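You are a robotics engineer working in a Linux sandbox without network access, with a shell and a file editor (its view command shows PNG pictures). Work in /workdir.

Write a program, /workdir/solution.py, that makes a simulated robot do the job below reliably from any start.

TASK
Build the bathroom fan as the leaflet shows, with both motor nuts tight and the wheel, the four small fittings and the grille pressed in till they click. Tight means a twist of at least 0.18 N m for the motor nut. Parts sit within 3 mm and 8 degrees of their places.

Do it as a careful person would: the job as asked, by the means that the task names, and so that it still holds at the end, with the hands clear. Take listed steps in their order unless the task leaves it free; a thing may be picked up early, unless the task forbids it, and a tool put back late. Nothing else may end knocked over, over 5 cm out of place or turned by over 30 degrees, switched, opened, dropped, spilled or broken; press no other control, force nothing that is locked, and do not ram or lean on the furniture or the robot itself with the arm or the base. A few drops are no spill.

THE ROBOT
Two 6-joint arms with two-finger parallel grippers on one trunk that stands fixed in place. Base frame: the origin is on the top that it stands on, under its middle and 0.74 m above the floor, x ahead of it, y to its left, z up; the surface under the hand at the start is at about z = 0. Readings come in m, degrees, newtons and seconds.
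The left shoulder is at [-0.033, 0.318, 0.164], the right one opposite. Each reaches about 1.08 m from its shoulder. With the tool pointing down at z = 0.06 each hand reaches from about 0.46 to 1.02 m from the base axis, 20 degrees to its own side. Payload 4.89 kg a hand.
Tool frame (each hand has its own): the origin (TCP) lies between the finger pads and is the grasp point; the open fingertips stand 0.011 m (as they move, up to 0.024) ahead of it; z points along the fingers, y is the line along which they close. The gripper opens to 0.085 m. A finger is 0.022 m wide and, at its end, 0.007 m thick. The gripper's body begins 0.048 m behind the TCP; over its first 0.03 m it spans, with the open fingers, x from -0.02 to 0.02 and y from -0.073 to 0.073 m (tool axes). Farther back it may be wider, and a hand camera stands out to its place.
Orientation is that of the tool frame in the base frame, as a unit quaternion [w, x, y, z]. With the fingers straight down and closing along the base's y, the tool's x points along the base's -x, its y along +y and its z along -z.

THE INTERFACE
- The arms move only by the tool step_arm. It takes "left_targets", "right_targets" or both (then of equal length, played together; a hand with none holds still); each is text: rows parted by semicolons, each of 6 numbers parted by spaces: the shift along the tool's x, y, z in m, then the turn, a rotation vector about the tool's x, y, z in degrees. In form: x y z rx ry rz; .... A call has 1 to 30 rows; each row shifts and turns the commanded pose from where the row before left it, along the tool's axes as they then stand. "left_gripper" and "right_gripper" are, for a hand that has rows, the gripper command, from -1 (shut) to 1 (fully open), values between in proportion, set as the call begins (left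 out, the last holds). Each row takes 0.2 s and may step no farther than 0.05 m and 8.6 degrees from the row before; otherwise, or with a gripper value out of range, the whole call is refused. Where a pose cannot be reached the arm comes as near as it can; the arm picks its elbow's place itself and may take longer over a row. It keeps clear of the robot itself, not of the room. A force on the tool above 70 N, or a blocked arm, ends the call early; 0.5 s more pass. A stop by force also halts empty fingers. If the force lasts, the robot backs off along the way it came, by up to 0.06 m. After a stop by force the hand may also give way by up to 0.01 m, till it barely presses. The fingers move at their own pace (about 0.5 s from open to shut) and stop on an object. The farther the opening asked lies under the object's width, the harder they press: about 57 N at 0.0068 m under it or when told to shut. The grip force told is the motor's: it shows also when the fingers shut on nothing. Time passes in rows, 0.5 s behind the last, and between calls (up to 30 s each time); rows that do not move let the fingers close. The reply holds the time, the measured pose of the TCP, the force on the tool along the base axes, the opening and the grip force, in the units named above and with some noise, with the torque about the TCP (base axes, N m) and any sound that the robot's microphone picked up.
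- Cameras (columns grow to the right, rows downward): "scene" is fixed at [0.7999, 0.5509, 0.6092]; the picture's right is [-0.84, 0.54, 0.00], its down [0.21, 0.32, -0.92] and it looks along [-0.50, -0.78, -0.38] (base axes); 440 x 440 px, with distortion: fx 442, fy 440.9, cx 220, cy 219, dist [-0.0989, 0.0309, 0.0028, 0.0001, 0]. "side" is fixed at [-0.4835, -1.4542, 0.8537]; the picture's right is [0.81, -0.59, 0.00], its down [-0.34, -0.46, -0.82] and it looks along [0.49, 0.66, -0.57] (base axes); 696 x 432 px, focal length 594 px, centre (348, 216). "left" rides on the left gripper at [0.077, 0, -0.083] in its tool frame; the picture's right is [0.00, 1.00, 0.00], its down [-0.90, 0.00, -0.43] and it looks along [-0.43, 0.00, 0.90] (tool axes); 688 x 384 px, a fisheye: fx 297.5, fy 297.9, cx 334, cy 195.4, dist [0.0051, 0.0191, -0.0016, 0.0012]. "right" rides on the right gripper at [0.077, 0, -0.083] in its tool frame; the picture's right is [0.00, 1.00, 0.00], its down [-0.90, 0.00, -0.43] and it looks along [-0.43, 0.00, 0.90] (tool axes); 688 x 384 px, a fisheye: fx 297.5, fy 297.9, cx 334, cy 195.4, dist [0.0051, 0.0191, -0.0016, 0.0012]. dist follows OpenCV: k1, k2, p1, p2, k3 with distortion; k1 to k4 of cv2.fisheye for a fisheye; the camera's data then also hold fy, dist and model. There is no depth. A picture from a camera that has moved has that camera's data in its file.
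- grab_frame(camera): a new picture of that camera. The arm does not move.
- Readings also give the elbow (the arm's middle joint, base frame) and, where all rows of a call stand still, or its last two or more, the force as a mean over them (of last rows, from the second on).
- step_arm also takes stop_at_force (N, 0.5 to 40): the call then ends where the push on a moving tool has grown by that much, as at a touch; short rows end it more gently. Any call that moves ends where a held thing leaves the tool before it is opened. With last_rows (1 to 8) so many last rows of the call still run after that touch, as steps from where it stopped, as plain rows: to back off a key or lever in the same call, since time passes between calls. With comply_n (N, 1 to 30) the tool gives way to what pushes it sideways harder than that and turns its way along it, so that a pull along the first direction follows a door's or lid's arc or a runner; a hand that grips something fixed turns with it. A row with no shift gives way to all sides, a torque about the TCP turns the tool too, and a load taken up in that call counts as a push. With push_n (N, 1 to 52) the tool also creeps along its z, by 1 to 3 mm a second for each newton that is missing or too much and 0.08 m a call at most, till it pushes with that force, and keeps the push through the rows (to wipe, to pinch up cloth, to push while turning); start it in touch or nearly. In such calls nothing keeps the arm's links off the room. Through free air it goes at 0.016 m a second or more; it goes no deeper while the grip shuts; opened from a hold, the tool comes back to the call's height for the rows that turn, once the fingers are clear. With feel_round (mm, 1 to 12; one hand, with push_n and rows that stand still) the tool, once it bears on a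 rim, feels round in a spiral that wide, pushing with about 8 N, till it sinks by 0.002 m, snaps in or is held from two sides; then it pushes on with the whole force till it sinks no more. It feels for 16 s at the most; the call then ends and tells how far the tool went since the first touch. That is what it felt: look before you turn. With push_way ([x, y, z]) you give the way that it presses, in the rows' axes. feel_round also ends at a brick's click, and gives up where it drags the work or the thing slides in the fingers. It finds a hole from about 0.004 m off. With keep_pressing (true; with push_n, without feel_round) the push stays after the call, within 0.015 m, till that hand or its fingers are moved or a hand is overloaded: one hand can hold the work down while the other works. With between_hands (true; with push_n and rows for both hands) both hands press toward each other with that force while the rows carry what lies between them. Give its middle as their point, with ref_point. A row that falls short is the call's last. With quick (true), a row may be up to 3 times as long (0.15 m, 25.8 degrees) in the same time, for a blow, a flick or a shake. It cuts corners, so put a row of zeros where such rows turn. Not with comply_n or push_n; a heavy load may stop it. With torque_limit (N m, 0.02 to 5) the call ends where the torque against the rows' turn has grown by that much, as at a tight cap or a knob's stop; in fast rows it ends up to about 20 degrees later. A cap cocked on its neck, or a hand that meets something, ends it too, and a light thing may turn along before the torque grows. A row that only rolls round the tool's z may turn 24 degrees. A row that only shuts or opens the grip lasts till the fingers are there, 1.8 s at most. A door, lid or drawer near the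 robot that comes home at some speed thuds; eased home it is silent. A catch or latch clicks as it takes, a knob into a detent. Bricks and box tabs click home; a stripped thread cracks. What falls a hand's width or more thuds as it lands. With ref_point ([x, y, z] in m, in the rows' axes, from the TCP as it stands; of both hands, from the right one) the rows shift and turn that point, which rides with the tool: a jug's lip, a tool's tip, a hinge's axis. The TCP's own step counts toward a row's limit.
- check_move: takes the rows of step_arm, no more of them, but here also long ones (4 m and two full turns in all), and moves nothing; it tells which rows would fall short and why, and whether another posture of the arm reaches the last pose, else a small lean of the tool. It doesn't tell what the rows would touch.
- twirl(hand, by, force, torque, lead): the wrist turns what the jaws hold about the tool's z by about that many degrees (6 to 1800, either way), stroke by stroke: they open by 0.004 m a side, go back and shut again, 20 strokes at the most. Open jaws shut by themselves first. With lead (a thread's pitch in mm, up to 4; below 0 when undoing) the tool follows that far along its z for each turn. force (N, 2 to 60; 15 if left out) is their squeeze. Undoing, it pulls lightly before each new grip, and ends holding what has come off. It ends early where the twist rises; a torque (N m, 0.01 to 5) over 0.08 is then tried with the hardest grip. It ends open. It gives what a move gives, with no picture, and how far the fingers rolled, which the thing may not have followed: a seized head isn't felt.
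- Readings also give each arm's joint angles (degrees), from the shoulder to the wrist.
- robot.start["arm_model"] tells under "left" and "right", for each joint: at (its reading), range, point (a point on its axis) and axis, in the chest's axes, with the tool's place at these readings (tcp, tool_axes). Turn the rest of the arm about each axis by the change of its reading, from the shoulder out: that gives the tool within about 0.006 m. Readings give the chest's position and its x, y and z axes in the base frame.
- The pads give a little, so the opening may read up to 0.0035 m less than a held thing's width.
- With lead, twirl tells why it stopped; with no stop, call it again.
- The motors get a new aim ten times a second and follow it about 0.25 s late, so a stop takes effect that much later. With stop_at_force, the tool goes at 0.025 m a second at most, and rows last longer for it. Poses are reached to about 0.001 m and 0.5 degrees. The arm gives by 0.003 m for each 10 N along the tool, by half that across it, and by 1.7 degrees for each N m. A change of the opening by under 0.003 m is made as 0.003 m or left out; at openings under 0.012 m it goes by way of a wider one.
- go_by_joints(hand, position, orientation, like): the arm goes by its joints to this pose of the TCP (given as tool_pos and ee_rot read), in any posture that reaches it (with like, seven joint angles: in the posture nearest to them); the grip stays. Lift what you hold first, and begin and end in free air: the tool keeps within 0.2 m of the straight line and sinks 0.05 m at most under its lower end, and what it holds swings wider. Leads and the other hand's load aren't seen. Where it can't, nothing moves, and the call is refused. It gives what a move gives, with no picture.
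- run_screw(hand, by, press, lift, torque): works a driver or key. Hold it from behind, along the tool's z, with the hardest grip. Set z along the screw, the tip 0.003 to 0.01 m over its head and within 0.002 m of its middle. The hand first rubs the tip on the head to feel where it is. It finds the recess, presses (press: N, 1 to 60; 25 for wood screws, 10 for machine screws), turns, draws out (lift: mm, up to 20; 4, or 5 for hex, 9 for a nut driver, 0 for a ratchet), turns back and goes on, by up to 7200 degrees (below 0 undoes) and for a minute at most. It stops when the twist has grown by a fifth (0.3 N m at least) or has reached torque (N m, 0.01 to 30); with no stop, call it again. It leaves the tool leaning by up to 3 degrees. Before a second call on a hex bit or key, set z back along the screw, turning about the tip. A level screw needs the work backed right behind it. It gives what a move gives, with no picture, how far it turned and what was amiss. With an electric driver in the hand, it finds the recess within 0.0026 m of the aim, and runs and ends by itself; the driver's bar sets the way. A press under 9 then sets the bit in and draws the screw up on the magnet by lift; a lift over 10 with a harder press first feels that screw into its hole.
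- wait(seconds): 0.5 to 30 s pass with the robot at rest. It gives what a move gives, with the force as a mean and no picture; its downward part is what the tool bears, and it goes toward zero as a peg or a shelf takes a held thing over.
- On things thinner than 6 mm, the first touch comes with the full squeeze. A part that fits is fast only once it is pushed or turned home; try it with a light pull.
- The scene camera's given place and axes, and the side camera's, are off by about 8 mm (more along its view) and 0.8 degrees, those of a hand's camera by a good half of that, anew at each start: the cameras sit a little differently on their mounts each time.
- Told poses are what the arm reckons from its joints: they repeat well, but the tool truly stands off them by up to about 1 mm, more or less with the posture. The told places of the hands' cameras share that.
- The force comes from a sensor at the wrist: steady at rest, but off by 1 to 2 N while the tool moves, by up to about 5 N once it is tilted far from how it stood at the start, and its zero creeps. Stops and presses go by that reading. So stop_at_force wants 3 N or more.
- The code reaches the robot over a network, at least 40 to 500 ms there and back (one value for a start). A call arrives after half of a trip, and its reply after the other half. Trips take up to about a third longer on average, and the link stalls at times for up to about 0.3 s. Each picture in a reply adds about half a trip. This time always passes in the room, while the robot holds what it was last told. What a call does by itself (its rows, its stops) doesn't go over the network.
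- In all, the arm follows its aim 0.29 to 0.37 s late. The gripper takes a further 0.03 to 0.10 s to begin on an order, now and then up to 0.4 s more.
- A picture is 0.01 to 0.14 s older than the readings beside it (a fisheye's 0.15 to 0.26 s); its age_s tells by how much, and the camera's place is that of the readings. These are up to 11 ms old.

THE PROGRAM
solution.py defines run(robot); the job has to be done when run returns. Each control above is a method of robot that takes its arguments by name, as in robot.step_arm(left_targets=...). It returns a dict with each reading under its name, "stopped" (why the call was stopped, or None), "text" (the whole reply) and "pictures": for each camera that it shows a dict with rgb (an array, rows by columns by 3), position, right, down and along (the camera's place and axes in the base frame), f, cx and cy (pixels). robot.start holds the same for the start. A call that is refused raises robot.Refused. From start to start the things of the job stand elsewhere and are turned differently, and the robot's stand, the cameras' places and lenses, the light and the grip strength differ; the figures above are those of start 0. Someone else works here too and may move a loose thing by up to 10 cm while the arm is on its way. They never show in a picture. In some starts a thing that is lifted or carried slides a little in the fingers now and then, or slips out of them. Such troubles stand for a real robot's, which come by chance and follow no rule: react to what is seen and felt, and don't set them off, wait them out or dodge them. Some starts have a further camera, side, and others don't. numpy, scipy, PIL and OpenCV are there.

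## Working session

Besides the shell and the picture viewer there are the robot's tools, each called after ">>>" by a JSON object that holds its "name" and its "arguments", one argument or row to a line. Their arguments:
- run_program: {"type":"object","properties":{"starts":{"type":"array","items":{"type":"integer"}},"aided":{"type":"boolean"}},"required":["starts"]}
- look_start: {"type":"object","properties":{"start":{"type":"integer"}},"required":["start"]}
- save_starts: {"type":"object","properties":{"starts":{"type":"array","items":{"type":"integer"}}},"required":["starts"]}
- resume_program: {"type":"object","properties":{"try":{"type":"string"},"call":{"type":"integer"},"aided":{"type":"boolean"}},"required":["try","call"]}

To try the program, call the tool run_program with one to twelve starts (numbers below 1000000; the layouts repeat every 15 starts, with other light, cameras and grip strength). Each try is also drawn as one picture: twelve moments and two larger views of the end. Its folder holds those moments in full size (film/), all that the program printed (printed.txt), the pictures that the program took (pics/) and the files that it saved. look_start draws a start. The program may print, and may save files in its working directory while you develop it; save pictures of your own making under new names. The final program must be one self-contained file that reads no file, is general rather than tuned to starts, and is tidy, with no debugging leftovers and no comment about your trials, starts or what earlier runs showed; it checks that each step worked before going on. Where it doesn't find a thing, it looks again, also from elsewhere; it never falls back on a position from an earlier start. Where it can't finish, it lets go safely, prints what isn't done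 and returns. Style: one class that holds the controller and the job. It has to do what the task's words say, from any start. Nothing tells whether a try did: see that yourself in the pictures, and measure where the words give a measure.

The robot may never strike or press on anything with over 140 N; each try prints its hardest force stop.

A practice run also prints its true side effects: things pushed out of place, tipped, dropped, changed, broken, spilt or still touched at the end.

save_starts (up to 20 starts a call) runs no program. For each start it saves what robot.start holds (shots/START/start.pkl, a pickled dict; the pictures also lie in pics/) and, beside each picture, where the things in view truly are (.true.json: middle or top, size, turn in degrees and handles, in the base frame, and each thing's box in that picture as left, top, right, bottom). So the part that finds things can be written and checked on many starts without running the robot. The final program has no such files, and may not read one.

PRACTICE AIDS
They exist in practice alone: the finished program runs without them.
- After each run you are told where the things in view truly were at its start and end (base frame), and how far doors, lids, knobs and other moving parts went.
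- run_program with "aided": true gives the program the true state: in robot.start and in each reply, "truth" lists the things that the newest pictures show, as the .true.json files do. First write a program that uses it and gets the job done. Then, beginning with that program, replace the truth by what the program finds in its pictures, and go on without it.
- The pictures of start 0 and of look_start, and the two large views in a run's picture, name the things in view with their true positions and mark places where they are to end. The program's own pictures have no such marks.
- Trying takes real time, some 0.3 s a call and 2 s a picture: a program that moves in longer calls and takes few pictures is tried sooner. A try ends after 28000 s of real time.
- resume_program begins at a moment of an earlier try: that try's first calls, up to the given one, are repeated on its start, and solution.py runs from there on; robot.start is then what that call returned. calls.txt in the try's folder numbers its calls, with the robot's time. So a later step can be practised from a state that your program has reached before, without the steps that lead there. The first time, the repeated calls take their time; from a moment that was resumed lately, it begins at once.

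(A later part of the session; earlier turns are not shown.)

```bash
cd /workdir && cat src/d_vision.py
```

```text
    # ---- seeing

    def snapshot(self):
        """A picture from the right hand, with the colour cast taken out and the fingers and their load marked."""
        time.sleep(0.3)
        picture = self.call('grab_frame', camera='right')['pictures']['right']
        told = camera_pose(picture)
        view = Record(image=picture['rgb'].astype(np.float32), told=told, tool=told @ inv(self.eye), gap=self.gap(),
                      centre=np.array([picture['cx'], picture['cy']]), focal=np.array([picture['f'], picture['fy']]),
                      lens=np.r_[picture['dist'][::-1], 1], load=None)
        if self.held:
            model = self.models[self.held.name]
            view.load = carry(inv(self.held.grip), model.corners + 0.003 * np.sign(model.corners - model.centre))
        self.mount_camera(view)
        if self.tint is None:
            pixels = project(view, bench_grid(0.004, 0))
            table = sample(view.image, pixels)[sample(view.clear, pixels) > 0.99]
            table = table[table[:, 0] > 1.3 * table[:, 2]]
            self.tint = np.float32(WOOD / np.median(table / table[:, 1:2], axis=0) / np.median(table[:, 1]))
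        view.image *= self.tint
        view.shades = shade(cv2.GaussianBlur(view.image, (0, 0), 0.7))
        return view

    def mount_camera(self, view):
        view.pose = view.told @ self.mounting
        height, width = view.image.shape[:2]
        lit = cv2.blur(view.image.max(axis=2), (5, 5)) > 6
        count, labels = cv2.connectedComponents(1 - lit.astype(np.uint8))
        corners = labels[[0, 0, -1, -1], [0, -1, 0, -1]]
        clear = np.uint8(~np.isin(labels, corners[corners > 0]))
        clear = cv2.erode(clear, np.ones((13, 13)), borderValue=0)
        for piece in hand_pieces(round(view.gap, 3))[:11] + [view.load] * (view.load is not None):
            hull = cv2.convexHull(project(view, carry(view.tool, piece)).round().astype(np.int32))
            cv2.fillConvexPoly(clear, hull, 0)
            cv2.polylines(clear, [hull], True, 0, 7)
        view.clear = clear.astype(np.float32)

    def remount(self, mounting, views):
        self.mounting = mounting
        for view in views:
            self.mount_camera(view)

    def scene(self, *without):
        return [(self.models[name], pose) for name, pose in self.where.items() if name not in without]

    def fit(self, name, pose, views, slack, spans=(6, 4, 2.5, 2), axes=np.eye(3), calibrate=False):
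        """Moves a model onto the edges in the views. Slack holds how far it is likely to be off: shifts
        along the axes in mm and turns about them in degrees. Returns the pose, the count of the model's
        edge points in view and the share of them that the pictures bear out."""
        model, others = self.models[name], self.scene(name)
        scale = np.r_[slack, CAMERA_SLACK if calibrate else np.zeros(6)] * np.tile(np.repeat([0.001, np.pi / 180], 3), 2)
        total = np.zeros(12)
        for span in spans:
            middle, terms = carry(pose, model.centre), []
            for view in views:
                edges = expected_edges(view, model, pose, others)
                if len(edges.points) < 8:
                    continue
                pull = np.stack([((project(view, edges.points + 1e-5 * axis) - edges.pixels) * edges.normals).sum(axis=1)
                                 for axis in np.eye(3)], axis=1) / 1e-5
                camera = view.pose[:3, :3]
                rates = np.hstack([pull @ axes, np.cross(edges.points - middle, pull) @ axes, -pull @ camera,
                                   -np.cross(edges.points - view.pose[:3, 3], pull) @ camera]) * scale
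                terms.append((rates, *match_edges(view, edges, span), edges.leeway))
            if not terms:
                return Record(pose=pose, count=0, share=0.0)
            (rates, offsets, weights, leeway), step = map(np.concatenate, zip(*terms)), np.zeros(12)
            for _ in range(8):
                trust = rates.T * weights / (1 + ((offsets - rates @ step) / (0.25 * span)) ** 2)
                step = np.linalg.solve(trust @ rates + 4 * np.eye(12), trust @ offsets - 4 * total)
            total += step
            share = np.mean((abs(offsets - rates @ step) < leeway) * np.minimum(3 * weights, 1))
            step *= scale
            pose = shift(*(middle + axes @ step[:3])) @ turn(*np.degrees(axes @ step[3:6])) @ shift(*-middle) @ pose
            if calibrate:
                self.remount(self.mounting @ shift(*step[6:9]) @ turn(*np.degrees(step[9:])), views)
        return Record(pose=pose, count=len(offsets), share=share)

    def centre(self, name):
        return carry(self.where[name], self.models[name].centre)

    def floor_under(self, name, point):
        """The height of what a thing at this point rests on."""
        if kind_of(name) in ('housing', 'board'):
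            return 0.0
        below = render(self.scene(name), np.add(point, (0, 0, 0.004)), np.array([[0, 0, -1.0]]))
        return max(0.0, point[2] + 0.004 - below.depth[0])

    def views_of(self, name, point, views):
        """The few views that show most of a thing at this point, the best first."""
        model = self.models[name]
        points = point + np.vstack([model.corners - model.centre, (model.corners - model.centre) / 2])

        def worth(view):
            shown = sample(view.clear, project(view, points)[None]).mean()
            return shown ** 2 / norm(points.mean(axis=0) - view.pose[:3, 3]) ** 2
        ranked = sorted(views, key=worth, reverse=True)
        return [view for view in ranked[:3] if worth(view) >= 0.25 * worth(ranked[0])]

    def seeds(self, name, views):
        """Places where the views show the thing's colour and nothing known accounts for it, best first."""
        model, scene = self.models[name], self.scene(name)
        grid = bench_grid(np.sqrt(model.size[0] * model.size[1]) / 9, model.centre[2])
        origins = np.array([view.pose[:3, 3] for view in views])
        rays = unit(grid - origins[:, None, None])
        pixels = [project(view, grid) for view in views]
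        worth = np.array([sample(view.clear, seen) > 0.99 for view, seen in zip(views, pixels)]) * (-rays[..., 2] - 0.5)
        steep, gains = (worth > 0) & (worth >= np.sort(worth, axis=0)[-2:].min(axis=0)), np.zeros(worth.shape)
        for number, view in enumerate(views):
            shades = sample(view.shades, pixels[number])
            like = likeness(shades, shade(np.multiply(model.colour, 0.85)))
            some = steep[number] & (like > 0.15)
            known = render(scene, origins[number], rays[number][some])
            explained = likeness(shades[some], shade(known.colour * known.light[:, None])) * (known.owner >= 0)
            gains[number][some] = like[some] * (1 - explained)
        best, gain = (worth + gains).argmax(axis=0), gains.sum(axis=0) / np.maximum(steep.sum(axis=0), 1)
        strength = cv2.GaussianBlur(gain, (0, 0), 2.8) - 0.8 * cv2.GaussianBlur(gain, (0, 0), 7)
        peaks = np.argwhere(((strength == cv2.dilate(strength, np.ones((7, 7)))) & (strength > 0.04))[1:-1, 1:-1]) + 1
        points = []
        for peak in sorted(map(tuple, peaks), key=lambda peak: -strength[peak]):
            origin, ray = origins[best[peak]], rays[best[peak]][peak]
            floor = max(0, origin[2] + ray[2] * render(scene, origin, ray[None]).depth[0]) if model.radius < 0.03 else 0
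            points.append(origin + ray * (floor + model.centre[2] - origin[2]) / ray[2])
        return points

    def sweep(self, name, point, views):
        """Tries the model at rest round a point, every way up and every way round. Returns the poses
        whose edges suit the views best, with at least one for each way up."""
        model, tried = self.models[name], []
        step, floor = 0.001 + model.radius / 28, self.floor_under(name, point)
        moves = np.array(list(itertools.product(np.arange(-8, 9) * step, np.arange(-8, 9) * step, [0])))
        flows = [grain(view.image, max(1, 0.5 * step * view.focal[0] / norm(point - view.pose[:3, 3]))) for view in views]
        for number, rest in enumerate(model.rests):
            period = max(model.period, 1) if abs(rest[2, 2]) > 0.5 else 360
            for yaw in range(0, period, 15 if model.radius < 0.07 else 6):
                pose = at_rest(model, shift(*point) @ turn(z=yaw) @ rest @ shift(*-model.centre), floor)
                merit, count = np.zeros(len(moves)), 20
                for view, flow in zip(views, flows):
                    edges = expected_edges(view, model, pose, [])
                    if len(edges.points):
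                        every = len(edges.points) // 150 + 1
                        across, down = edges.normals[::every].T
                        seen = sample(flow, project(view, edges.points[::every] + moves[:, None]))
                        merit += every * (seen[..., 0] @ (across ** 2 - down ** 2) + seen[..., 1] @ (2 * across * down))
                        count += len(edges.points)
                tried.append((merit.max() / count, number, shift(*moves[merit.argmax()]) @ pose))
        chosen, rests = [], set()
        for _, number, pose in sorted(tried, key=lambda item: -item[0]):
            if number not in rests or len(chosen) < 5 and all(apart(pose, other)[1] > 35 for other in chosen):
                chosen.append(pose)
                rests.add(number)
        return chosen

    def colour_match(self, name, pose, views):
        """How well the views have the model's colours where it would show."""
        model, marks = self.models[name], [[0]]
        for view in views:
            outline = project(view, carry(pose, model.corners))
            pixels = np.dstack(np.meshgrid(*np.linspace(outline.min(axis=0), outline.max(axis=0), 36).T))
            seen = render([(model, pose)] + self.scene(name), view.pose[:3, 3], sight(view, pixels).reshape(-1, 3))
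            shown = (seen.owner == 0) & (sample(view.clear, pixels).ravel() > 0.99)
            marks.append(likeness(sample(view.shades, pixels).reshape(-1, 3), shade(seen.colour * seen.light[:, None]))[shown])
        return np.hstack(marks).mean()

    def rate(self, name, found, views):
        """Adds to a fit its merit, for its edges and colours, and the weight of the evidence behind that."""
        colours = 0.6 if name in BOARDS else self.colour_match(name, found.pose, views)
        found.merit = found.share * min(1, colours / 0.4) + 0.2 * (colours - 0.6) - 0.05 * (tilt_of(found.pose) > 135)
        found.weight = found.count * (found.merit - 0.5)
        return found

    def appraise(self, name, pose, views):
        """Fits a thing that lies loose: flat if that suits the views, and else leaning on something."""
        model = self.models[name]
        spans = (8, 6, 4, 2.5, 2) if model.radius > 0.05 else (5, 3.5, 2.5, 2)
        flat = at_rest(model, pose, self.floor_under(name, carry(pose, model.centre)))
        found = self.fit(name, flat, views, (5, 5, 0, 0, 0, 8), spans)
        if 0.3 < found.share < 0.8 and len(views) > 1 and name in STEPS:
            loose = self.fit(name, pose, views, (5, 5, 5, 25, 25, 25), (6, 5, 4, 3, 2.5)).pose
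            touching = raised(loose, -self.gaps(carry(loose, wireframe(model, model.centre, 0.003)[0]), 0.02, name).min())
            leaning = self.fit(name, touching, views, (3, 3, 0.5, 8, 8, 8), (4, 3, 2.5, 2))
            lying = at_rest(model, leaning.pose, carry(flat, model.corners)[:, 2].min())
            leaning.pose, leaning.share = respun(model, leaning.pose), leaning.share - 0.08
            distance, angle = apart(lying, leaning.pose)
            if leaning.share > found.share and (angle > 10 or distance > 0.004):
                found = leaning
        middle = carry(found.pose, model.centre)
        for other, place in self.where.items():
            rival = other != name and (name in BOARDS) == (other in BOARDS)
            if rival and distances(self.models[other], carry(inv(place), [middle])).min() < 0.3 * min(model.size):
                found.share = 0.0
        if any(self.models[twin] is model and norm(self.seat(twin)[:2, 3] - middle[:2]) < 0.012 for twin in self.fitted):
            found.share = 0.0
        return self.rate(name, found, views)

    def find(self, name, views, points=None):
        """Looks for a thing in the views, at the given points or wherever its colour shows. Notes its place
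        and returns the merit of that."""
        self.where.pop(name, None)
        best = Record(merit=0.0)
        for point in [*(self.seeds(name, views) if points is None else points)[:6], None]:
            if point is None and best.merit > 0.4:
                point = carry(best.pose, self.models[name].centre)
            if point is not None and best.merit < 0.75:
                near = self.views_of(name, point, views)
                options = [self.appraise(name, guess, near) for guess in self.sweep(name, point, near[:2])]
                best = max(best, max(options, key=lambda option: option.weight), key=lambda option: option.merit)
        if best.merit > 0.6:
            self.where[name] = best.pose
        return best.merit

    def viewpoint(self, point, yaw, lean, distance):
        """A tool pose, high enough to travel, from which the camera looks at a point."""
        tool = hanging(point, yaw, lean) @ shift(0.34 * distance - 0.077, 0, 0.083 - 0.94 * distance)
        return self.way_up(tool)

    def look_at(self, point, yaw, distance, leans=SLANTING):
        """Takes a picture of a point, as nearly toward yaw and at the first of the leans as the arm allows."""
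        choices = itertools.product(range(-180, 180, 30), leans)
        for aside, lean in sorted(choices, key=lambda choice: abs(choice[0]) + 40 * leans.index(choice[1])):
            tool = self.viewpoint(point, yaw + aside, lean, distance)
            if self.strain(tool) < np.inf and self.in_reach(tool):
                self.travel(tool, opening=None if self.held else WIDEST)
                return self.snapshot()
        raise RuntimeError('no view of that place is within reach')

    def look_round(self, aside=0):
        return [self.look_at((x, y, 0), yaw + aside, 0.31, (15, 35, 50)) for x, y, yaw in SURVEY]

    def look_into_housing(self):
        middle = self.centre('housing')
        return [self.look_at(middle, self.polar(middle)[0] + aside, distance, (lean, 35, 50))
                for aside, distance, lean in ((70, 0.21, 15), (-20, 0.25, 0), (-100, 0.2, 20), (-170, 0.22, 5))]

    def calibrate(self, views):
        """Finds the housing and, with it, how the camera truly sits on the hand. Returns the close views taken."""
        for point in self.seeds('housing', views)[:3]:
            near, options = self.views_of('housing', point, views), []
            for guess in self.sweep('housing', point, near[:2]):
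                self.remount(np.eye(4), near)
                options.append((self.fit('housing', guess, near[:1], (10, 10, 0, 0, 0, 5), (10, 7, 4, 3, 2), calibrate=True),
                                self.mounting))
            found, mounting = max(options, key=lambda option: option[0].share)
            if found.share > 0.6:
                self.where['housing'] = found.pose
                self.remount(mounting, views)
                close = self.look_into_housing()
                found = self.fit('housing', found.pose, close, (10, 10, 0, 0, 0, 5), (14, 10, 7, 4, 3, 2, 2), calibrate=True)
                if found.share > 0.6:
                    self.where['housing'] = found.pose
                    self.remount(self.mounting, views)
                    return close
                del self.where['housing']
        self.remount(np.eye(4), views)
        return []

    def take_stock(self, views):
        """Finds the boards, by what lies on them, and then the parts that are still loose, the larger first."""
        loose = {*BOARDS, *STEPS} - set(self.fitted)
        for name in sorted(loose, key=lambda name: (-self.models[name].radius, name)):
            known = self.where.get(name)
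            points = [] if known is None else [self.centre(name)]
            points += self.seeds('grille', views)[:3] + self.seeds('motor', views) if name in BOARDS else self.seeds(name, views)
            if self.find(name, views, points) <= 0.6 and known is not None:
                self.where[name] = known

    def survey(self):
        """Finds all things, looking again from other sides while any is missing."""
        for aside in (0, 50, -50):
            views = self.look_round(aside)
            views += self.find_housing() if 'housing' in self.where else self.calibrate(views)
            if 'housing' in self.where:
                self.take_stock(views)
            if all(name in self.where or name in self.fitted for name in self.models):
                return
        if 'housing' not in self.where:
            raise RuntimeError('the housing is not to be seen')

    def follow_housing(self, views):
        """Fits the housing where it was, and tells whether it still is there or close by."""
        for slack, spans in ((3, (6, 4, 2.5, 2)), (10, (24, 16, 10, 6, 4, 2.5, 2))):
            found = self.fit('housing', self.where['housing'], views, (slack, slack, 0, 0, 0, slack), spans)
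            self.trace('housing', found.share, found.pose)
            if found.share > 0.5:
                self.where['housing'] = found.pose
                return True
        return False

    def find_housing(self):
        """Looks for the housing afresh, and returns the views taken of it."""
        views, old = self.look_into_housing(), self.where['housing']
        if self.follow_housing(views) or 'grille' in self.where and self.centre('grille')[2] > 0.07:
            return views
        if self.find('housing', views + self.look_round()) < 0.6:
            self.where['housing'] = old
        views = self.look_into_housing()
        self.follow_housing(views)
        return views

    def check_load(self, view, slack):
        """Measures how the held thing sits in the fingers. Slack is how far it may have slid along the pads,
        level and downward, in mm."""
        name, view = self.held.name, Record(**{**vars(view), 'load': None})
        self.mount_camera(view)
        pose, axes = view.tool @ inv(self.held.grip), turn(z=yaw_of(view.tool))[:3, :3]
        found = self.fit(name, pose, [view], (slack[0], 0.6, slack[1], 0.5, 0.5, 0.5), (12, 8, 5, 3, 2), axes)
        self.trace('load', found.share, found.pose)
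        if found.share < 0.7:
            turned = self.fit(name, pose, [view], (4, 0.7, 4, 0.5, 15, 0.5), (16, 12, 8, 5, 3, 2), axes)
            self.trace('load', turned.share, turned.pose)
            if turned.share > found.share + 0.15:
                found = turned
        if found.share < 0.35:
            self.held.direct = False
        else:
            self.held.grip = inv(found.pose) @ view.tool

    def other_way_up(self, view, hold):
        """Whether a thing that stands between the fingers shows more as it would if it were turned over."""
        model, pose, axes = self.models[hold.name], view.tool @ inv(hold.grip), turn(z=yaw_of(view.tool))[:3, :3]
        if len(model.rests) < 3 or abs(pose[2, 2]) < 0.9:
            return False
        fits = (self.fit(hold.name, guess, [view], (3, 0.6, 0.5, 0.5, 0.5, 0.5), (12, 8, 5, 3, 2), axes)
                for guess in (pose, turned_over(model, pose)))
        kept, flipped = (self.rate(hold.name, found, [view]) for found in fits)
        return flipped.share > 0.6 and flipped.weight > kept.weight + 5

    def seat(self, name):
        return self.where['housing'] @ STEPS[name].seat

    def entered(self, name):
        """Whether a part, where it was last seen, has gone in at its seat."""
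        offset = inv(self.seat(name)) @ self.where[name]
        return norm(offset[:2, 3]) < 0.004 and offset[2, 3] < STEPS[name].lodged and tilt_of(offset) < 20

    def look_for(self, name, last):
        """Searches for a part that is not where it was: round its last place, in the housing, then everywhere."""
        def closer_looks(points):
            for point in points:
                yaw = self.polar(point)[0]
                yield [self.look_at(point * (1, 1, 0), yaw + aside, 0.24) for aside in (30, -50)]

        views = []
        self.where.pop(name, None)
        for fresh in itertools.chain(closer_looks([last]), (look() for look in (self.find_housing, self.look_round))):
            views += fresh
            merit = self.find(name, views)
            seat = raised(self.seat(name), STEPS[name].lodged / 3)
            near = self.views_of(name, carry(seat, self.models[name].centre), views)
            seated = self.rate(name, self.fit(name, seat, near, (1.5, 1.5, 4, 0, 0, 2), (8, 6, 4, 3, 2)), near)
            self.trace(name + ' sought', merit, self.where.get(name))
            self.trace(name + ' seated', seated.merit, seated.pose)
            if seated.merit > max(merit, 0.65):
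                self.where[name] = seated.pose
            if name in self.where:
                return
        for fresh in closer_looks(self.seeds(name, views)[:4]):
            if self.find(name, fresh) > 0.6:
                return
        raise RuntimeError('it is not to be seen')
```

```bash
cd /workdir && cat src/e_plan.py
```

```text
    # ---- planning

    def gaps(self, points, within, *without):
        """The least distances from the points to the table, to the bench's surroundings and to each near part."""
        x, y, z = points.T
        gaps = [z.min(), np.minimum(0.9 * (0.52 + 0.5 * z - x), np.maximum(0.03 - y, z - 0.16)).min()]
        for model, pose in self.scene(*without):
            local = carry(inv(pose), points[z < carry(pose, model.corners)[:, 2].max() + within])
            local = local[(abs(local - model.centre) < model.size / 2 + within).all(axis=1)]
            if len(local):
                gaps += list(distances(model, local).min(axis=1))
        return np.array(gaps)

    def crowding(self, tool, opening, *without, way=UP):
        """What it costs that the hand comes near things on its way down to this pose."""
        cost, points = 0.0, carry(tool, hand_points(opening))
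        for back in (0, 0.012, 0.03, 0.06):
            gaps = 1000 * self.gaps(points + way * back, 0.005, *without)
            if gaps.min() < 0.7:
                return np.inf
            cost = max(cost, (np.maximum(5 - gaps, 0) ** 2).sum() / 4 + 12 * max(0, 2.2 - gaps[1:].min()))
        return cost

    def strain(self, tool):
        """What the arm's posture costs at this pose. Forearm and hand must keep off the shoulder and the trunk."""
        angles = self.posture(tool)
        if angles is None or self.posture(self.swung_out(tool)) is None:
            return np.inf
        joints = self.forward(angles)[1]
        shoulder, hand = joints[1] - joints[0], carry(tool, hand_points(0.03)[::20]) - joints[0]
        hand -= np.outer(np.clip(hand @ shoulder / (shoulder @ shoulder), 0, 1), shoulder)
        room = min(norm(np.maximum(joints[3] - joints[0], (-1, -1, 0))) - 0.153, norm(hand, axis=1).min() - 0.08)
        if room < 0 or self.gaps(joints[3:], 0.07).min() < 0.062:
            return np.inf
        return (angles[5] / 70) ** 2 + 300 * max(0, 0.02 - room, 0.13 - norm(joints[3:, :2], axis=1).min())

    def effort(self, tool):
        """What it costs to lean the hand like this, to turn it there and to repeat what has gone wrong."""
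        repeats = sum(distance < 0.06 and angle < 25 for distance, angle in (apart(tool, other) for other in self.shunned))
        return (180 - tilt_of(tool)) ** 2 / 300 + 30 * abs(tool[2, 1]) + apart(self.aim, tool)[1] / 60 + 8 * repeats

    def grips(self, name, purpose):
        """Yields the ways to hold a thing as it lies: the tool's pose on it, its width there and how it is to stand
        next. The purpose is to carry it to its 'seat', to 'stand' it nearer to upright, or to lay it 'aside' as it is."""
        model, job, pose = self.models[name], STEPS[name], self.where[name]
        sides = [(shift(*job.handle) @ turn(z=yaw), width)
                 for yaw, width in zip(range(0, 360, 90 if model.period else 15), itertools.cycle(job.widths)) if width]
        if purpose == 'aside' and model.radius < 0.03:
            sides += [(shift(*model.centre) @ turn(x=angle), model.size[2]) for angle in (-90, 90)]
        leans = range(-180, 180, 5) if purpose != 'seat' else [0] if kind_of(name) == 'nut' else range(-20, 25, 5)
        flat = turn(*turn_of(at_rest(model, pose, 0)))
        for (side, width), lean in itertools.product(sides, leans):
            grip = side @ turn(y=180 + lean) @ shift(z=job.bite - fingertip(width))
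            halfway = turn(y=-90 * np.sign(lean)) @ turn(z=-bearing(side[:3, 0]))
            stand = flat if purpose == 'aside' else halfway if tilt_of(pose) > 135 else turn()
            if workable(pose @ grip) and workable(stand @ grip):
                for rest in (stand, pose):
                    lack = carry(rest, model.corners)[:, 2].min() + 0.002 - pad_corners(rest @ grip, width)[0, 2]
                    grip = shift(*(max(lack, 0) * rest[2, :3])) @ grip
                yield grip, width, stand

    def holds(self, name, purpose):
        """The grips with their costs, each also taken a little higher up and with the fingers less widely open."""
        model, pose, direct, holds = self.models[name], self.where[name], purpose == 'seat', []
        rolls = not model.period and 45 < tilt_of(pose) < 135
        highest = (self.centre(name)[2] if rolls else carry(pose, model.corners)[:, 2].max()) - 0.004
        for grip, width, stand in self.grips(name, purpose):
            cost = self.effort(pose @ grip) + (180 - tilt_of(stand @ grip)) ** 2 / (10 if direct else 300)
            for lift, room in itertools.product(np.arange(0, 0.01 if direct else 0.02, 0.003), (0.012, 0.006)):
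                tool = raised(pose @ grip, lift)
                spare = highest - pad_corners(tool, width)[0, 2]
                if spare > 0:
                    holds.append((cost + 1500 * lift + 300 * (0.012 - room), Record(
                        name=name, tool=tool, grip=inv(pose) @ tool, width=width, opening=width + room, spare=spare,
                        way=-tool[:3, 2] if self.polar(tool[:3, 3])[1] < 0.2 else UP,
                        origin=pose, stand=stand, direct=direct, tried=False, firm=kind_of(name) != 'mount')))
        return holds

    def seat_poses(self, name):
        return [(0, self.seat(name) @ turn(z=spin)) for spin in range(0, 360, self.models[name].period or 15)]

    def spare_spots(self, name, near):
        """Bare, level places with their costs, where a thing could be set down and taken up again."""
        grid, sky, need = bench_grid(0.004, 0), np.array([0.3, -0.6, 100]), self.models[name].radius + 0.008
        rays = unit(grid - sky).reshape(-1, 3)
        grid[..., 2] = np.maximum(sky[2] + rays[:, 2] * render(self.scene(name), sky, rays).depth, 0).reshape(grid.shape[:2])
        level = (grid[..., 2] < 0.007) & (cv2.morphologyEx(grid[..., 2], cv2.MORPH_GRADIENT, np.ones((3, 3))) < 0.002)
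        room = 0.004 * cv2.distanceTransform(np.pad(level, 1).astype(np.uint8), cv2.DIST_L2, 5)[1:-1, 1:-1]
        past_housing = norm((grid + near)[..., :2] / 2 - self.where['housing'][:2, 3], axis=2) < 0.17
        distance = norm(grid - near, axis=2)
        handy = (abs(norm(grid[..., :2] - self.arm.foot, axis=2) - 0.45) < 0.17) & (abs(grid[..., 0] - 0.275) < 0.195)
        cost = 12 * distance + 100 * np.maximum(need + 0.04 - room, 0) + 5 * past_housing
        cost[(room < need) | (distance < 0.04) | (norm(grid, axis=2) < 0.22) | ~handy] = np.inf
        spots = []
        while len(spots) < 7 and cost.min() < np.inf:
            best = np.unravel_index(cost.argmin(), cost.shape)
            spots.append((cost[best], grid[best]))
            cost[norm(grid - grid[best], axis=2) < 0.06] = np.inf
        return spots

    def retaking(self, name, pose):
        """What it costs to take a thing from this pose: at a slant unless it is upright, and from its top end
        if it lies on its side."""
        job, tilt = STEPS[name], tilt_of(pose)
        tool = hanging(carry(pose, job.handle) + 0.016 * UP, bearing(pose[:3, 2 * (45 < tilt < 135)]), 48 * (tilt > 45))
        return min(self.hardship(tool, job.widths[0] + 0.012, name), 60)

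    def spare_poses(self, hold, spots):
        """Poses on the spots, with their costs. A thing that was upright may also go back to where it was."""
        model = self.models[hold.name]
        options = [(30, hold.origin)] * int(tilt_of(hold.origin) < 3 and self.held is hold)
        for cost, point in spots:
            poses = [shift(*point) @ turn(z=yaw) @ hold.stand @ shift(*-model.centre) for yaw in range(0, 360, 30)]
            poses = [raised(pose, point[2] - carry(pose, model.corners)[:, 2].min()) for pose in poses]
            costs = [cost + self.retaking(hold.name, pose) for pose in poses]
            options += zip(costs if 45 < tilt_of(hold.stand) < 135 else itertools.repeat(min(costs)), poses)
        return options

    def hardship(self, tool, opening, *without, way=UP):
        cost = self.crowding(tool, opening, *without, way=way)
        return cost + (cost < np.inf and self.strain(tool))

    def best_reach(self, options, opening, name, load=None):
        """The best of some (cost, tool pose) options at a part that the hand can come down to, or None."""
        options = [(cost + self.effort(tool) / 2, tool) for cost, tool in options]
        tools = itertools.islice(cheapest_first(options, lambda tool: self.hardship(tool, opening, name)), 12)
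        return next((tool for tool in tools if self.in_reach(tool, load=load)), None)

    def placing(self, hold, poses):
        """The best of some (cost, pose) options to which a held part can be brought, or None."""
        tool = self.best_reach([(cost, pose @ hold.grip) for cost, pose in poses], hold.width + 0.008, hold.name, hold)
        return None if tool is None else tool @ inv(hold.grip)

    def pressing(self, name):
        """A tool pose with both fingertips on top of a part that is fully home."""
        job, seat, options = STEPS[name], self.seat(name), []
        top = carry(seat, (*job.handle[:2], job.top))
        for yaw, lean in itertools.product(yaw_of(self.aim) + np.arange(0, 360, 15), range(0, 25, 5)):
            corners = pad_corners(hanging((0, 0, 0), yaw, lean), job.spread)
            tool = hanging(top - (corners[0] if lean else corners.mean(axis=0)), yaw, lean)
            breadth = 1 / (abs(tool[:3, 1] @ seat[:3, :3]) / self.models[name].size).max()
            options.append((lean + 3000 * max(0, job.spread + 0.012 - breadth), tool))
        tool = self.best_reach(options, job.spread, name)
        if tool is None:
            raise RuntimeError('there is no room to press it')
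        return tool

    def plan(self, name):
        """A hold on a thing from which it can go to its seat, or failing that to a better place to take it from.
        Either end of a mount may be its top."""
        if kind_of(name) == 'mount' and tilt_of(self.where[name]) > 45:
            ends = self.where[name], turned_over(self.models[name], self.where[name])
            self.where[name] = min(ends, key=lambda pose: self.retaking(name, pose) + tilt_of(pose) / 3 + pose[0, 2])
        for purpose in ('seat', 'stand') if tilt_of(self.where[name]) < 3 else ('stand', 'aside'):
            spots, refused = purpose == 'seat' or self.spare_spots(name, self.centre(name)), []
            for hold in cheapest_first(self.holds(name, purpose), lambda one: self.hardship(one.tool, one.opening, way=one.way)):
                if len(refused) > 30:
                    break
                if all(apart(hold.tool, other)[1] > 3 for other in refused):
                    poses = self.seat_poses(name) if hold.direct else self.spare_poses(hold, spots)
                    if self.in_reach(hold.tool, hold.way, hold) and self.placing(hold, poses) is not None:
                        hold.hover = shift(*(HOVER * hold.way)) @ hold.tool
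                        return hold
                    refused.append(hold.tool)
        raise RuntimeError('there is no room to take it')
```

```bash
cd /workdir && cat src/f_job.py dev/base.py dev/j.py tools/bank.py tools/z.py
```

```text
    # ---- the job

    def approach(self, name):
        """Brings the open hand over a part, as seen afresh from there, and returns the hold to take."""
        views, hold = [], self.plan(name)
        for _ in range(5):
            self.travel(hold.hover, hold.way, opening=hold.opening)
            views.append(self.snapshot())
            place, tilt = self.centre(name), tilt_of(self.where[name])
            merit = self.find(name, views, [place])
            self.trace(name, merit, self.where.get(name))
            if len(views) == 1 and (merit < 0.75 or max(tilt, tilt_of(self.where[name])) > 20):
                views.append(self.look_at(place, yaw_of(self.aim) + 70, 0.2))
                merit = self.find(name, views, [place, *self.seeds(name, views)[:2]])
                self.trace(name, merit, self.where.get(name))
            if name not in self.where:
                raise RuntimeError('it is no longer there')
            hold = self.plan(name)
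            distance, angle = apart(self.aim, hold.hover)
            if distance < 0.008 and angle < 12:
                return hold
        raise RuntimeError('it does not keep still')

    def come_down(self, hold):
        """Lowers the open fingers round a part. Where they touch something just short of it, it is held higher up."""
        self.move(hold.hover, opening=hold.opening)
        self.settle(hold.hover, 0.001)
        if self.go(hold.tool, stop_at_force=6) and apart(self.tool(), hold.tool)[0] > 0.002:
            short = apart(self.tool(), hold.tool)[0] + 0.0015
            if short > min(hold.spare, 0.0075):
                raise RuntimeError('the fingers met something on their way down')
            hold.tool = shift(*short * hold.way) @ hold.tool
            hold.grip = inv(hold.origin) @ hold.tool
            self.go(hold.tool)
        self.settle(hold.tool, 0.001)

    def take(self, name):
        """Grips a part and lifts it."""
        hold = self.approach(name)
        self.shunned.append(hold.tool)
        self.come_down(hold)
        self.go(opening=hold.width - (0.008 if hold.firm else 0.0037))
        view = self.snapshot()
        del self.where[name]
        gripped = abs(self.gap() - hold.width) < 0.004 and self.reading['right_grasp_force'] > 3
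        if gripped and not self.other_way_up(view, hold):
            self.held = hold
            self.check_load(view, (3, 0.5))
            if not self.go(shift(*0.008 * hold.way) @ self.aim, stop_at_force=12):
                self.shunned.pop()
                self.rise()
                return
        self.held = None
        self.go(opening=hold.opening)
        raise RuntimeError('it does not sit in the fingers as it should')

    def let_go(self):
        hold, self.held = self.held, None
        self.where[hold.name] = self.tool() @ inv(hold.grip)
        self.go(self.tool(), opening=hold.width + 0.008)

    def set_down(self):
        """Stands the held part on a bare patch."""
        hold = self.held
        pose = self.placing(hold, self.spare_poses(hold, self.spare_spots(hold.name, self.aim[:3, 3] * (1, 1, 0))))
        if pose is None:
            raise RuntimeError('there is no room to set it down')
        tool = pose @ hold.grip
        self.travel(raised(tool, 0.025))
        self.go(raised(tool, -0.006), stop_at_force=3.5)
        if self.aim[2, 3] > tool[2, 3] + 0.01:
            self.shunned.append(tool)
            raise RuntimeError('something is in the way of setting it down')
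        self.let_go()
        self.where[hold.name] = respun(self.models[hold.name], pose)
        self.rise()

    def insert(self, name):
        """Carries the held part to its seat, lowers it in and lets go. The collar is first set against the wall."""
        job, hold = STEPS[name], self.held
        pose = self.placing(hold, self.seat_poses(name))
        if pose is None:
            hold.direct = False
            raise RuntimeError('this grip does not suit its seat')
        seat = inv(self.where['housing']) @ pose

        def tool_at(height, outward=0.005 * (name == 'collar')):
            return self.where['housing'] @ shift(x=outward) @ raised(seat, height) @ hold.grip

        def left():
            return (self.tool() @ inv(hold.grip))[2, 3] - job.seat[2, 3]

        self.travel(self.way_up(tool_at(0)))
        for lower in (False, True):
            if lower and self.go(tool_at(job.travel + 0.007), stop_at_force=7):
                raise RuntimeError('it met something above its seat')
            view = self.snapshot()
            self.check_load(view, (0.8, 2.5))
            if not hold.direct:
                raise RuntimeError('it sits askew in the fingers')
            if name != 'grille' and not self.follow_housing([view]):
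                raise RuntimeError('the housing has moved')
        self.settle(tool_at(job.travel + 0.006))
        self.heard = ''
        goal = tool_at(-0.003)
        if name == 'collar':
            self.go(tool_at(job.travel + 0.006, -0.0025), stop_at_force=3)
            self.go(shift(*0.001 * self.where['housing'][:3, 0]) @ self.aim)
            goal = raised(self.aim, goal[2, 3] - self.aim[2, 3])
        self.go(goal, stop_at_force=5)
        if left() > 0.003:
            self.push(9)
        sank = left() < job.lodged or 'sank' in self.push(20 if hold.firm else 9, 3, feel_round=4)
        self.trace('left', left(), None)
        if left() > job.lodged + 0.002 * sank:
            raise RuntimeError('it does not find its way in')
        self.let_go()

    def twist_home(self):
        """Turns the gripped nut by small steps and tells whether the twist has risen to what is needed."""
        rest, twists = self.reading['right_ft_torque'][2], [0.0]
        self.go(opening=0)
        while len(twists) < 25 and self.wrist() < 165 and (len(twists) < 12 or twists[-1] > 0.08):
            self.roll(3 if twists[-1] > 0.1 else 7)
            twists.append(self.reading['right_ft_torque'][2] - rest)
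            if twists[-1] > TIGHT + 0.04 or min(twists[-3:]) > TIGHT:
                return True
        return False

    def tighten(self, name):
        """Runs a nut down its stud, stroke by stroke, till it is tight."""
        job, model, nut, stopped = STEPS[name], self.models[name], self.where[name], None
        width = job.widths[0]

        def round_nut(yaw):
            height = model.centre[2] + fingertip(width) + max(0, nut[2, 3] - job.seat[2, 3] - 0.0005)
            return hanging(self.seat(name)[:3, 3] + height * UP, yaw)

        tool = round_nut(yaw_of(self.aim))
        if apart(self.aim, tool)[0] > 0.01:
            tool = round_nut(self.polar(nut[:3, 3])[0])
            self.travel(raised(tool, 0.02), opening=width + 0.008)
        if self.go(tool, stop_at_force=6):
            raise RuntimeError('the fingers do not get round it')
        for _ in range(16):
            if not stopped or self.wrist() > 40:
                self.roll(-160 - self.wrist())
            self.settle(round_nut(yaw_of(self.aim)), 0.001)
            before = self.wrist()
            tight = stopped and self.twist_home()
            if not tight:
                self.go(opening=width - 0.003)
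                if self.reading['right_grasp_force'] < 3:
                    raise RuntimeError('it is not on its stud')
                stopped = self.roll(160 - self.wrist(), torque_limit=0.09)
            nut = raised(nut, (before - self.wrist()) / 360000)
            self.go(opening=width + 0.005)
            if tight:
                self.where[name] = self.seat(name)
                return
        raise RuntimeError('it does not come tight')

    def press(self, name):
        """Sets the fingertips on a part and presses it home."""
        job, tool = STEPS[name], self.pressing(name)
        above = raised(tool, max(0, self.where[name][2, 3] - job.seat[2, 3]) + 0.008)
        if apart(self.aim, above)[1] < 25 and apart(self.aim, above)[0] < 0.05:
            self.move(raised(self.aim, above[2, 3] - self.aim[2, 3] + 0.003), above)
            self.go(opening=job.spread)
        else:
            self.travel(above, opening=job.spread)
        self.settle(above, 0.001)
        if not self.go(raised(tool, -0.005), stop_at_force=5):
            raise RuntimeError('it is not on its seat')
        self.trace('touch', self.tool()[2, 3] - tool[2, 3], None)
        if self.tool()[2, 3] - tool[2, 3] > job.lodged + 0.001:
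            raise RuntimeError('it stands on the rim of its seat')
        for force in (20, 30, 38, 45, 52) if job.clicks else (15,):
            if force < 30 or 'snap' not in self.heard:
                self.push(force, 5)
        height = self.tool()[2, 3] - tool[2, 3]
        self.trace('pressed', height, None)
        self.rise()
        if abs(height) > 0.0025 or (job.clicks and 'snap' not in self.heard):
            raise RuntimeError('it has not gone home')

    def join(self, name):
        """From now on the part belongs to the housing's model."""
        housing = self.models['housing']
        parts = [moved(part, STEPS[name].seat[:3, 3]) for part in self.models[name].parts]
        self.models['housing'] = solid(housing.parts + parts, housing.colour, housing.period)
        del self.where[name]
        self.fitted.append(name)

    def put_in(self, name):
        """Carries a step through from wherever it stands. A part that lies badly is first set down anew."""
        for _ in range(5):
            if not self.held and not self.entered(name):
                if name == 'grille':
                    self.find_housing()
                self.take(name)
            if not self.held or self.held.direct:
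                break
            self.set_down()
        else:
            raise RuntimeError('no grip on it suits its seat')
        if self.held:
            self.insert(name)
        if kind_of(name) == 'nut':
            self.tighten(name)
        self.press(name)
        self.join(name)

    def back_off(self):
        """Rises from the work, leaving behind what will not come along."""
        if self.go(self.way_up(self.aim, self.way), stop_at_force=15) and self.held:
            self.let_go()
        self.rise()

    def recover(self, name, mishaps):
        """Backs off after a mishap and looks how things stand. One grip gets two goes at the seat."""
        last = self.centre(name) if name in self.where else self.tool()[:3, 3]
        self.back_off()
        if self.held and (self.held.tried or not self.held.direct or name == 'grille'):
            self.set_down()
        elif self.held:
            self.held.tried = True
            self.find_housing()
        elif mishaps % 3:
            self.look_for(name, last)
        else:
            self.where.pop(name, None)
            self.survey()
            self.look_for(name, self.centre(name) if name in self.where else last)

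    def install(self, name):
        """Does one step of the leaflet, trying again after a mishap, and tells whether it is done."""
        self.shunned, self.heard = [], ''
        for mishaps in range(10):
            try:
                if mishaps or name not in self.where:
                    self.recover(name, mishaps)
                self.put_in(name)
                return True
            except (RuntimeError, self.robot.Refused) as trouble:
                print(f'{name}: {trouble}')
                self.trace(name + ' TROUBLE ' + str(trouble), 0, None)
        return False

    def clear_hand(self):
        """Puts down whatever is still held and lifts the open hand well off the work."""
        with contextlib.suppress(RuntimeError, self.robot.Refused):
            self.back_off()
            if self.held:
                self.set_down()
        with contextlib.suppress(RuntimeError, self.robot.Refused):
            if self.held:
                self.go(raised(self.aim, -self.aim[2, 3]), stop_at_force=4)
                self.let_go()
        self.go(raised(self.way_up(self.aim, self.way), 0.06))
        self.go(opening=WIDEST)

    def build(self):
        try:
            self.park_left_hand()
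            self.survey()
            for name in STEPS:
                if not self.install(name):
                    break
        except (RuntimeError, self.robot.Refused) as trouble:
            print(trouble)
        finally:
            self.clear_hand()
        undone = [name for name in STEPS if name not in self.fitted]
        print('Not done: ' + ', '.join(undone) if undone else 'The fan is built.')
import pickle, time, traceback, re
def f3(v, k=1000, n=1): return '[' + ' '.join('%.*f' % (n, x * k) for x in np.ravel(v)) + ']'
def fp(T): return 'None' if T is None else f3(T[:3, 3]) + ' yaw %.1f z%s' % (yaw_of(T), f3(T[:3, 2], 1, 2))
KNOWN = re.compile(r'^(time_s|left_|right_|chest|right joints|left joints|truth|stops so far)')
class Spy:
    def __init__(s, robot):
        s.r = robot; s.start = robot.start; s.Refused = robot.Refused; s.n = 0; s.shots = []; s.last = {k: v for k, v in robot.start.items() if k not in ('pictures', 'truth')}; s.truth = robot.start.get('truth'); s.f = open('log.txt', 'w')
    def log(s, *a): print(*a, file=s.f, flush=True)
    def __getattr__(s, name):
        def f(**kw):
            r = getattr(s.r, name)(**kw); s.n += 1
            if r.get('truth'): s.truth = r['truth']
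            if name == 'grab_frame':
                s.shots.append((str(s.n), r['pictures'][kw['camera']], {**s.last, **{k: v for k, v in r.items() if k != 'pictures'}}))
                s.log(s.n, 'pic', kw['camera'], list(r) if len(s.shots) == 1 else ''); return r
            if name == 'check_move':
                s.log(s.n, 'check', r['text'][:150]); return r
            s.last = {**s.last, **{k: v for k, v in r.items() if k not in ('pictures', 'truth')}}
            h = kw.get('hand') or ('left' if 'left_targets' in kw else 'right')
            o = {k: (round(v, 3) if isinstance(v, float) else v) for k, v in kw.items() if not k.endswith('targets') and k != 'hand'}
            w, x, y, z = r[h + '_ee_rot']; T = shift(*r[h + '_tool_pos']); T[:3, :3] = Rotation.from_quat([x, y, z, w]).as_matrix()
            extra = [l.replace("the force on the tool changed by as much as was asked; the commanded pose now lies on the row\x27s line, as far along as the tool got","TOUCH") for l in r['text'].split('\n') if not KNOWN.match(l)]
            s.log(s.n, 't%.0f' % r['time_s'], h[0].upper(), name if name != 'step_arm' else 'x%d' % (kw[h + '_targets'].count(';') + 1), o or '', fp(T), 'F', f3(r[h + '_ft_force'], 1), 'Tz %.2f' % r[h + '_ft_torque'][2],
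                  'g %.1f/%.0f' % (r[h + '_finger_gap'] * 1000, r[h + '_grasp_force']), *extra)
            return r
        return f
    def save(s): pickle.dump(s.shots, open('shots.pkl', 'wb'))
def run(robot):
    spy = Spy(robot)
    try: main(spy)
    except Exception:
        spy.log(traceback.format_exc()); print(traceback.format_exc()[-600:])
    finally: spy.save()
KIND={'fan housing':'housing','motor mount':'mount','fan motor':'motor','duct collar':'collar','motor nut':'nut','motor capacitor':'capacitor','blower wheel':'wheel','fan grille':'grille','fan receptacle':'receptacle','cable gland':'gland','humidity sensor':'sensor','fan parts board':'board','fan grille board':'board'}
def main(r):
    class B(FanBuilder):
        def trace(b,what,value,pose):
            name=b.held.name if what=='load' else what.replace(' seated','').replace(' sought','');extra=''
            if pose is not None and name in b.models:
                m=MODELS[kind_of(name)];c=carry(pose,m.centre);extra=f3(c)+' tilt %.0f yaw %.1f'%(tilt_of(pose),bearing(pose[:3,0]))
                if what=='load': extra+=' slid '+f3(carry(inv(b.tool()),c)-carry(inv(b.held.grip),m.centre))
                T=[t for t in r.truth or [] if KIND.get(t['name'])==kind_of(name)]
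                if T: t=min(T,key=lambda t:norm(c-t['centre']));extra+=' | err '+f3(c-t['centre'])+' tilt %s yaw %s'%(t.get('tilt'),t['yaw'])
            r.log('   >>',what,'%.4g'%value,extra)
        def snapshot(b):
            v=FanBuilder.snapshot(b);r.shots[-1][2]['state']=dict(eye=b.eye,mounting=b.mounting,tint=b.tint,where=dict(b.where),fitted=list(b.fitted),held=b.held and dict(vars(b.held)));return v
        def survey(b):
            FanBuilder.survey(b)
            for n in b.models:
                if n in b.where: b.trace(n,0,b.where[n])
                elif n not in b.fitted: r.log('   >> MISSING',n);print('missing',n)
        def install(b,name):
            r.log('=====',name,'cpu %.0f'%time.process_time());r.save()
            return FanBuilder.install(b,name) and name!=globals().get('UNTIL')
    S=globals().get('STATE')
    if S:
        r.start={**{k:v for k,v in S.items() if k!='state'},**r.start};r.last={**r.start,**r.last};r.last.pop('pictures',0);r.last.pop('truth',0)
    if S: r.start['pictures']={'right':dict(position=[0,0,0],right=[1,0,0],down=[0,1,0],along=[0,0,1])}
    b=B(r)
    if S:
        st=S['state'];b.eye=st['eye'];b.mounting=st['mounting'];b.tint=st['tint'];b.where=st['where'];b.held=st['held'] and Record(**st['held'])
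        for n in st['fitted']+globals().get('DONE',[]):
            b.where.pop(n,0);b.fitted.append(n);b.models['housing']=solid(b.models['housing'].parts+[moved(p,STEPS[n].seat[:3,3]) for p in b.models[n].parts],GREY,360)
        if 'experiment' in globals(): return experiment(b,r)
        for n in globals().get('ONLY',STEPS):
            if n not in b.fitted and not b.install(n): break
        print('fitted:',b.fitted)
    elif 'ORDER' in globals():
        b.park_left_hand();b.survey()
        for n in ORDER:
            if not b.install(n) and b.held: b.set_down()
        print('not fitted:',[n for n in STEPS if n not in b.fitted])
    else: b.build()
"""bank of close views of loose parts with truth: python3 tools/bank.py RUNGLOB.. -> /workdir/bank/<kind>.pkl"""
import sys;sys.path.insert(0,'/workdir/tools')
from z import *
import os
os.makedirs('/workdir/bank',exist_ok=True)
def bank(kind): return pickle.load(open(f'/workdir/bank/{kind}.pkl','rb'))
class Nobody:
    def check_move(s,**k): return {'text':''}
def restore(item,b=[]):
    if not b: b.append(setup('023_start14')[1])
    b=b[0];r=b.robot;r.shots=[item['shot']];st=item['shot'][2]['state']
    b.eye=st['eye'];b.mounting=item['mounting'];b.tint=item['tint'];b.held=None;b.where=dict(item['where']);b.fitted=list(st['fitted']);b.models['housing']=MODELS['housing']
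    for name in st['fitted']: b.models['housing']=solid(b.models['housing'].parts+[moved(p,STEPS[name].seat[:3,3]) for p in b.models[name].parts],GREY,360)
    return b,view(b,0)
if __name__=='__main__':
    out={}
    for d in sorted(sum([glob.glob(f'/workdir/runs/{g}') for g in sys.argv[1:]],[])):
        shots=pickle.load(open(d+'/shots.pkl','rb'));states=[s[2]['state'] for s in shots if 'state' in s[2]]
        if not states: continue
        last=states[-1];full=next((s['where'] for s in states if len(s['where'])>6),{});seen={}
        for n,p,rep in shots:
            if 'state' not in rep: continue
            for t in rep.get('truth',[]):
                k=KIND.get(t['name']);dv=np.subtract(t['centre'],p['position'])
                if k in (None,'board','housing','grille') or norm(dv)>(.24 if k in('collar','motor','wheel') else .21) or unit(dv)@p['along']<.88: continue
                if t['centre'][2]>(.055 if k=='collar' else .045 if k=='motor' else .025): continue
                if any(norm(np.subtract(t['centre'],h['centre'])[:2])<.13 for h in rep['truth'] if h['name']=='fan housing') and k!='collar': continue
                key=(k,tuple(np.round(np.array(t['centre'])*100)),round(t.get('tilt',0)/30))
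                if any(unit(dv)@s>.97 for s in seen.setdefault(key,[])) or len(seen[key])>3: continue
                seen[key].append(unit(dv));w=rep['state']['where'] if len(rep['state']['where'])>3 else full
                out.setdefault(k,[]).append(dict(run=d[14:],n=n,shot=(n,p,{**rep,'truth':None}),t=t,mounting=last['mounting'],tint=last['tint'],where={a:P for a,P in w.items() if kind_of(a)!=k}))
    for k,v in out.items(): pickle.dump(v,open(f'/workdir/bank/{k}.pkl','wb'));print(k,len(v),sorted({round(i['t'].get('tilt',0)/10)*10 for i in v}))
"""close-ups: python3 tools/z.py KIND half size cols RUN:shot ... (or RUN for the nearest ones)"""
import sys;sys.path.insert(0,'/workdir/tools')
from t_zoom import *
RUNS={}
def load(run,n):
    if run not in RUNS: RUNS[run]=setup(run)
    r,b=RUNS[run];k=r.index(n);st=r.shots[k][2].get('state')
    last=[s[2]['state'] for s in r.shots if 'state' in s[2]][-1]
    b.mounting=last['mounting'];b.tint=last['tint'];b.held=None;b.where=dict(st['where']);b.models['housing']=MODELS['housing']
    for name in st['fitted']:
        b.models['housing']=solid(b.models['housing'].parts+[moved(p,STEPS[name].seat[:3,3]) for p in b.models[name].parts],GREY,360)
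    return b,view(b,k),r.shots[k][2]
def near(run,kind,dmax=.2):
    if run not in RUNS: RUNS[run]=setup(run)
    r,b=RUNS[run];out=[]
    for n,p,rep in r.shots:
        for t in rep.get('truth',[]):
            d=norm(np.subtract(t['centre'],p['position']))
            if KIND.get(t['name'])==kind and d<dmax: out.append((n,d,t))
    return out
def label(im,s): cv2.putText(im,s,(3,12),0,.42,(0,0,0),3);cv2.putText(im,s,(3,12),0,.42,(255,255,255),1);return im
def sheet(ims,cols):
    ims=ims+[ims[0]*0]*(-len(ims)%cols);return np.vstack([np.hstack(ims[i:i+cols]) for i in range(0,len(ims),cols)])
if __name__=='__main__':
    kind,half,size,cols=sys.argv[1],float(sys.argv[2])/1000,int(sys.argv[3]),int(sys.argv[4]);ims=[]
    for a in sys.argv[5:]:
        run,_,ns=a.partition(':')
        c=near(run,kind,.5 if ns else .17)
        if ns: c=[min([x for x in c if x[0]==n],key=lambda x:x[1]) for n in ns.split(",") if any(x[0]==n for x in c)]
        else: print(run,[(n,round(float(d),2)) for n,d,t in c]);continue
        for n,d,t in c:
            b,v,rep=load(run,n);ims.append(label(crop(v,np.array(t['centre']),half,size)[0],f"{n} d{d*1000:.0f} t{t.get('tilt',0):.0f} y{t['yaw']:.0f}"))
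    if ims: show(sheet(ims,cols))
```

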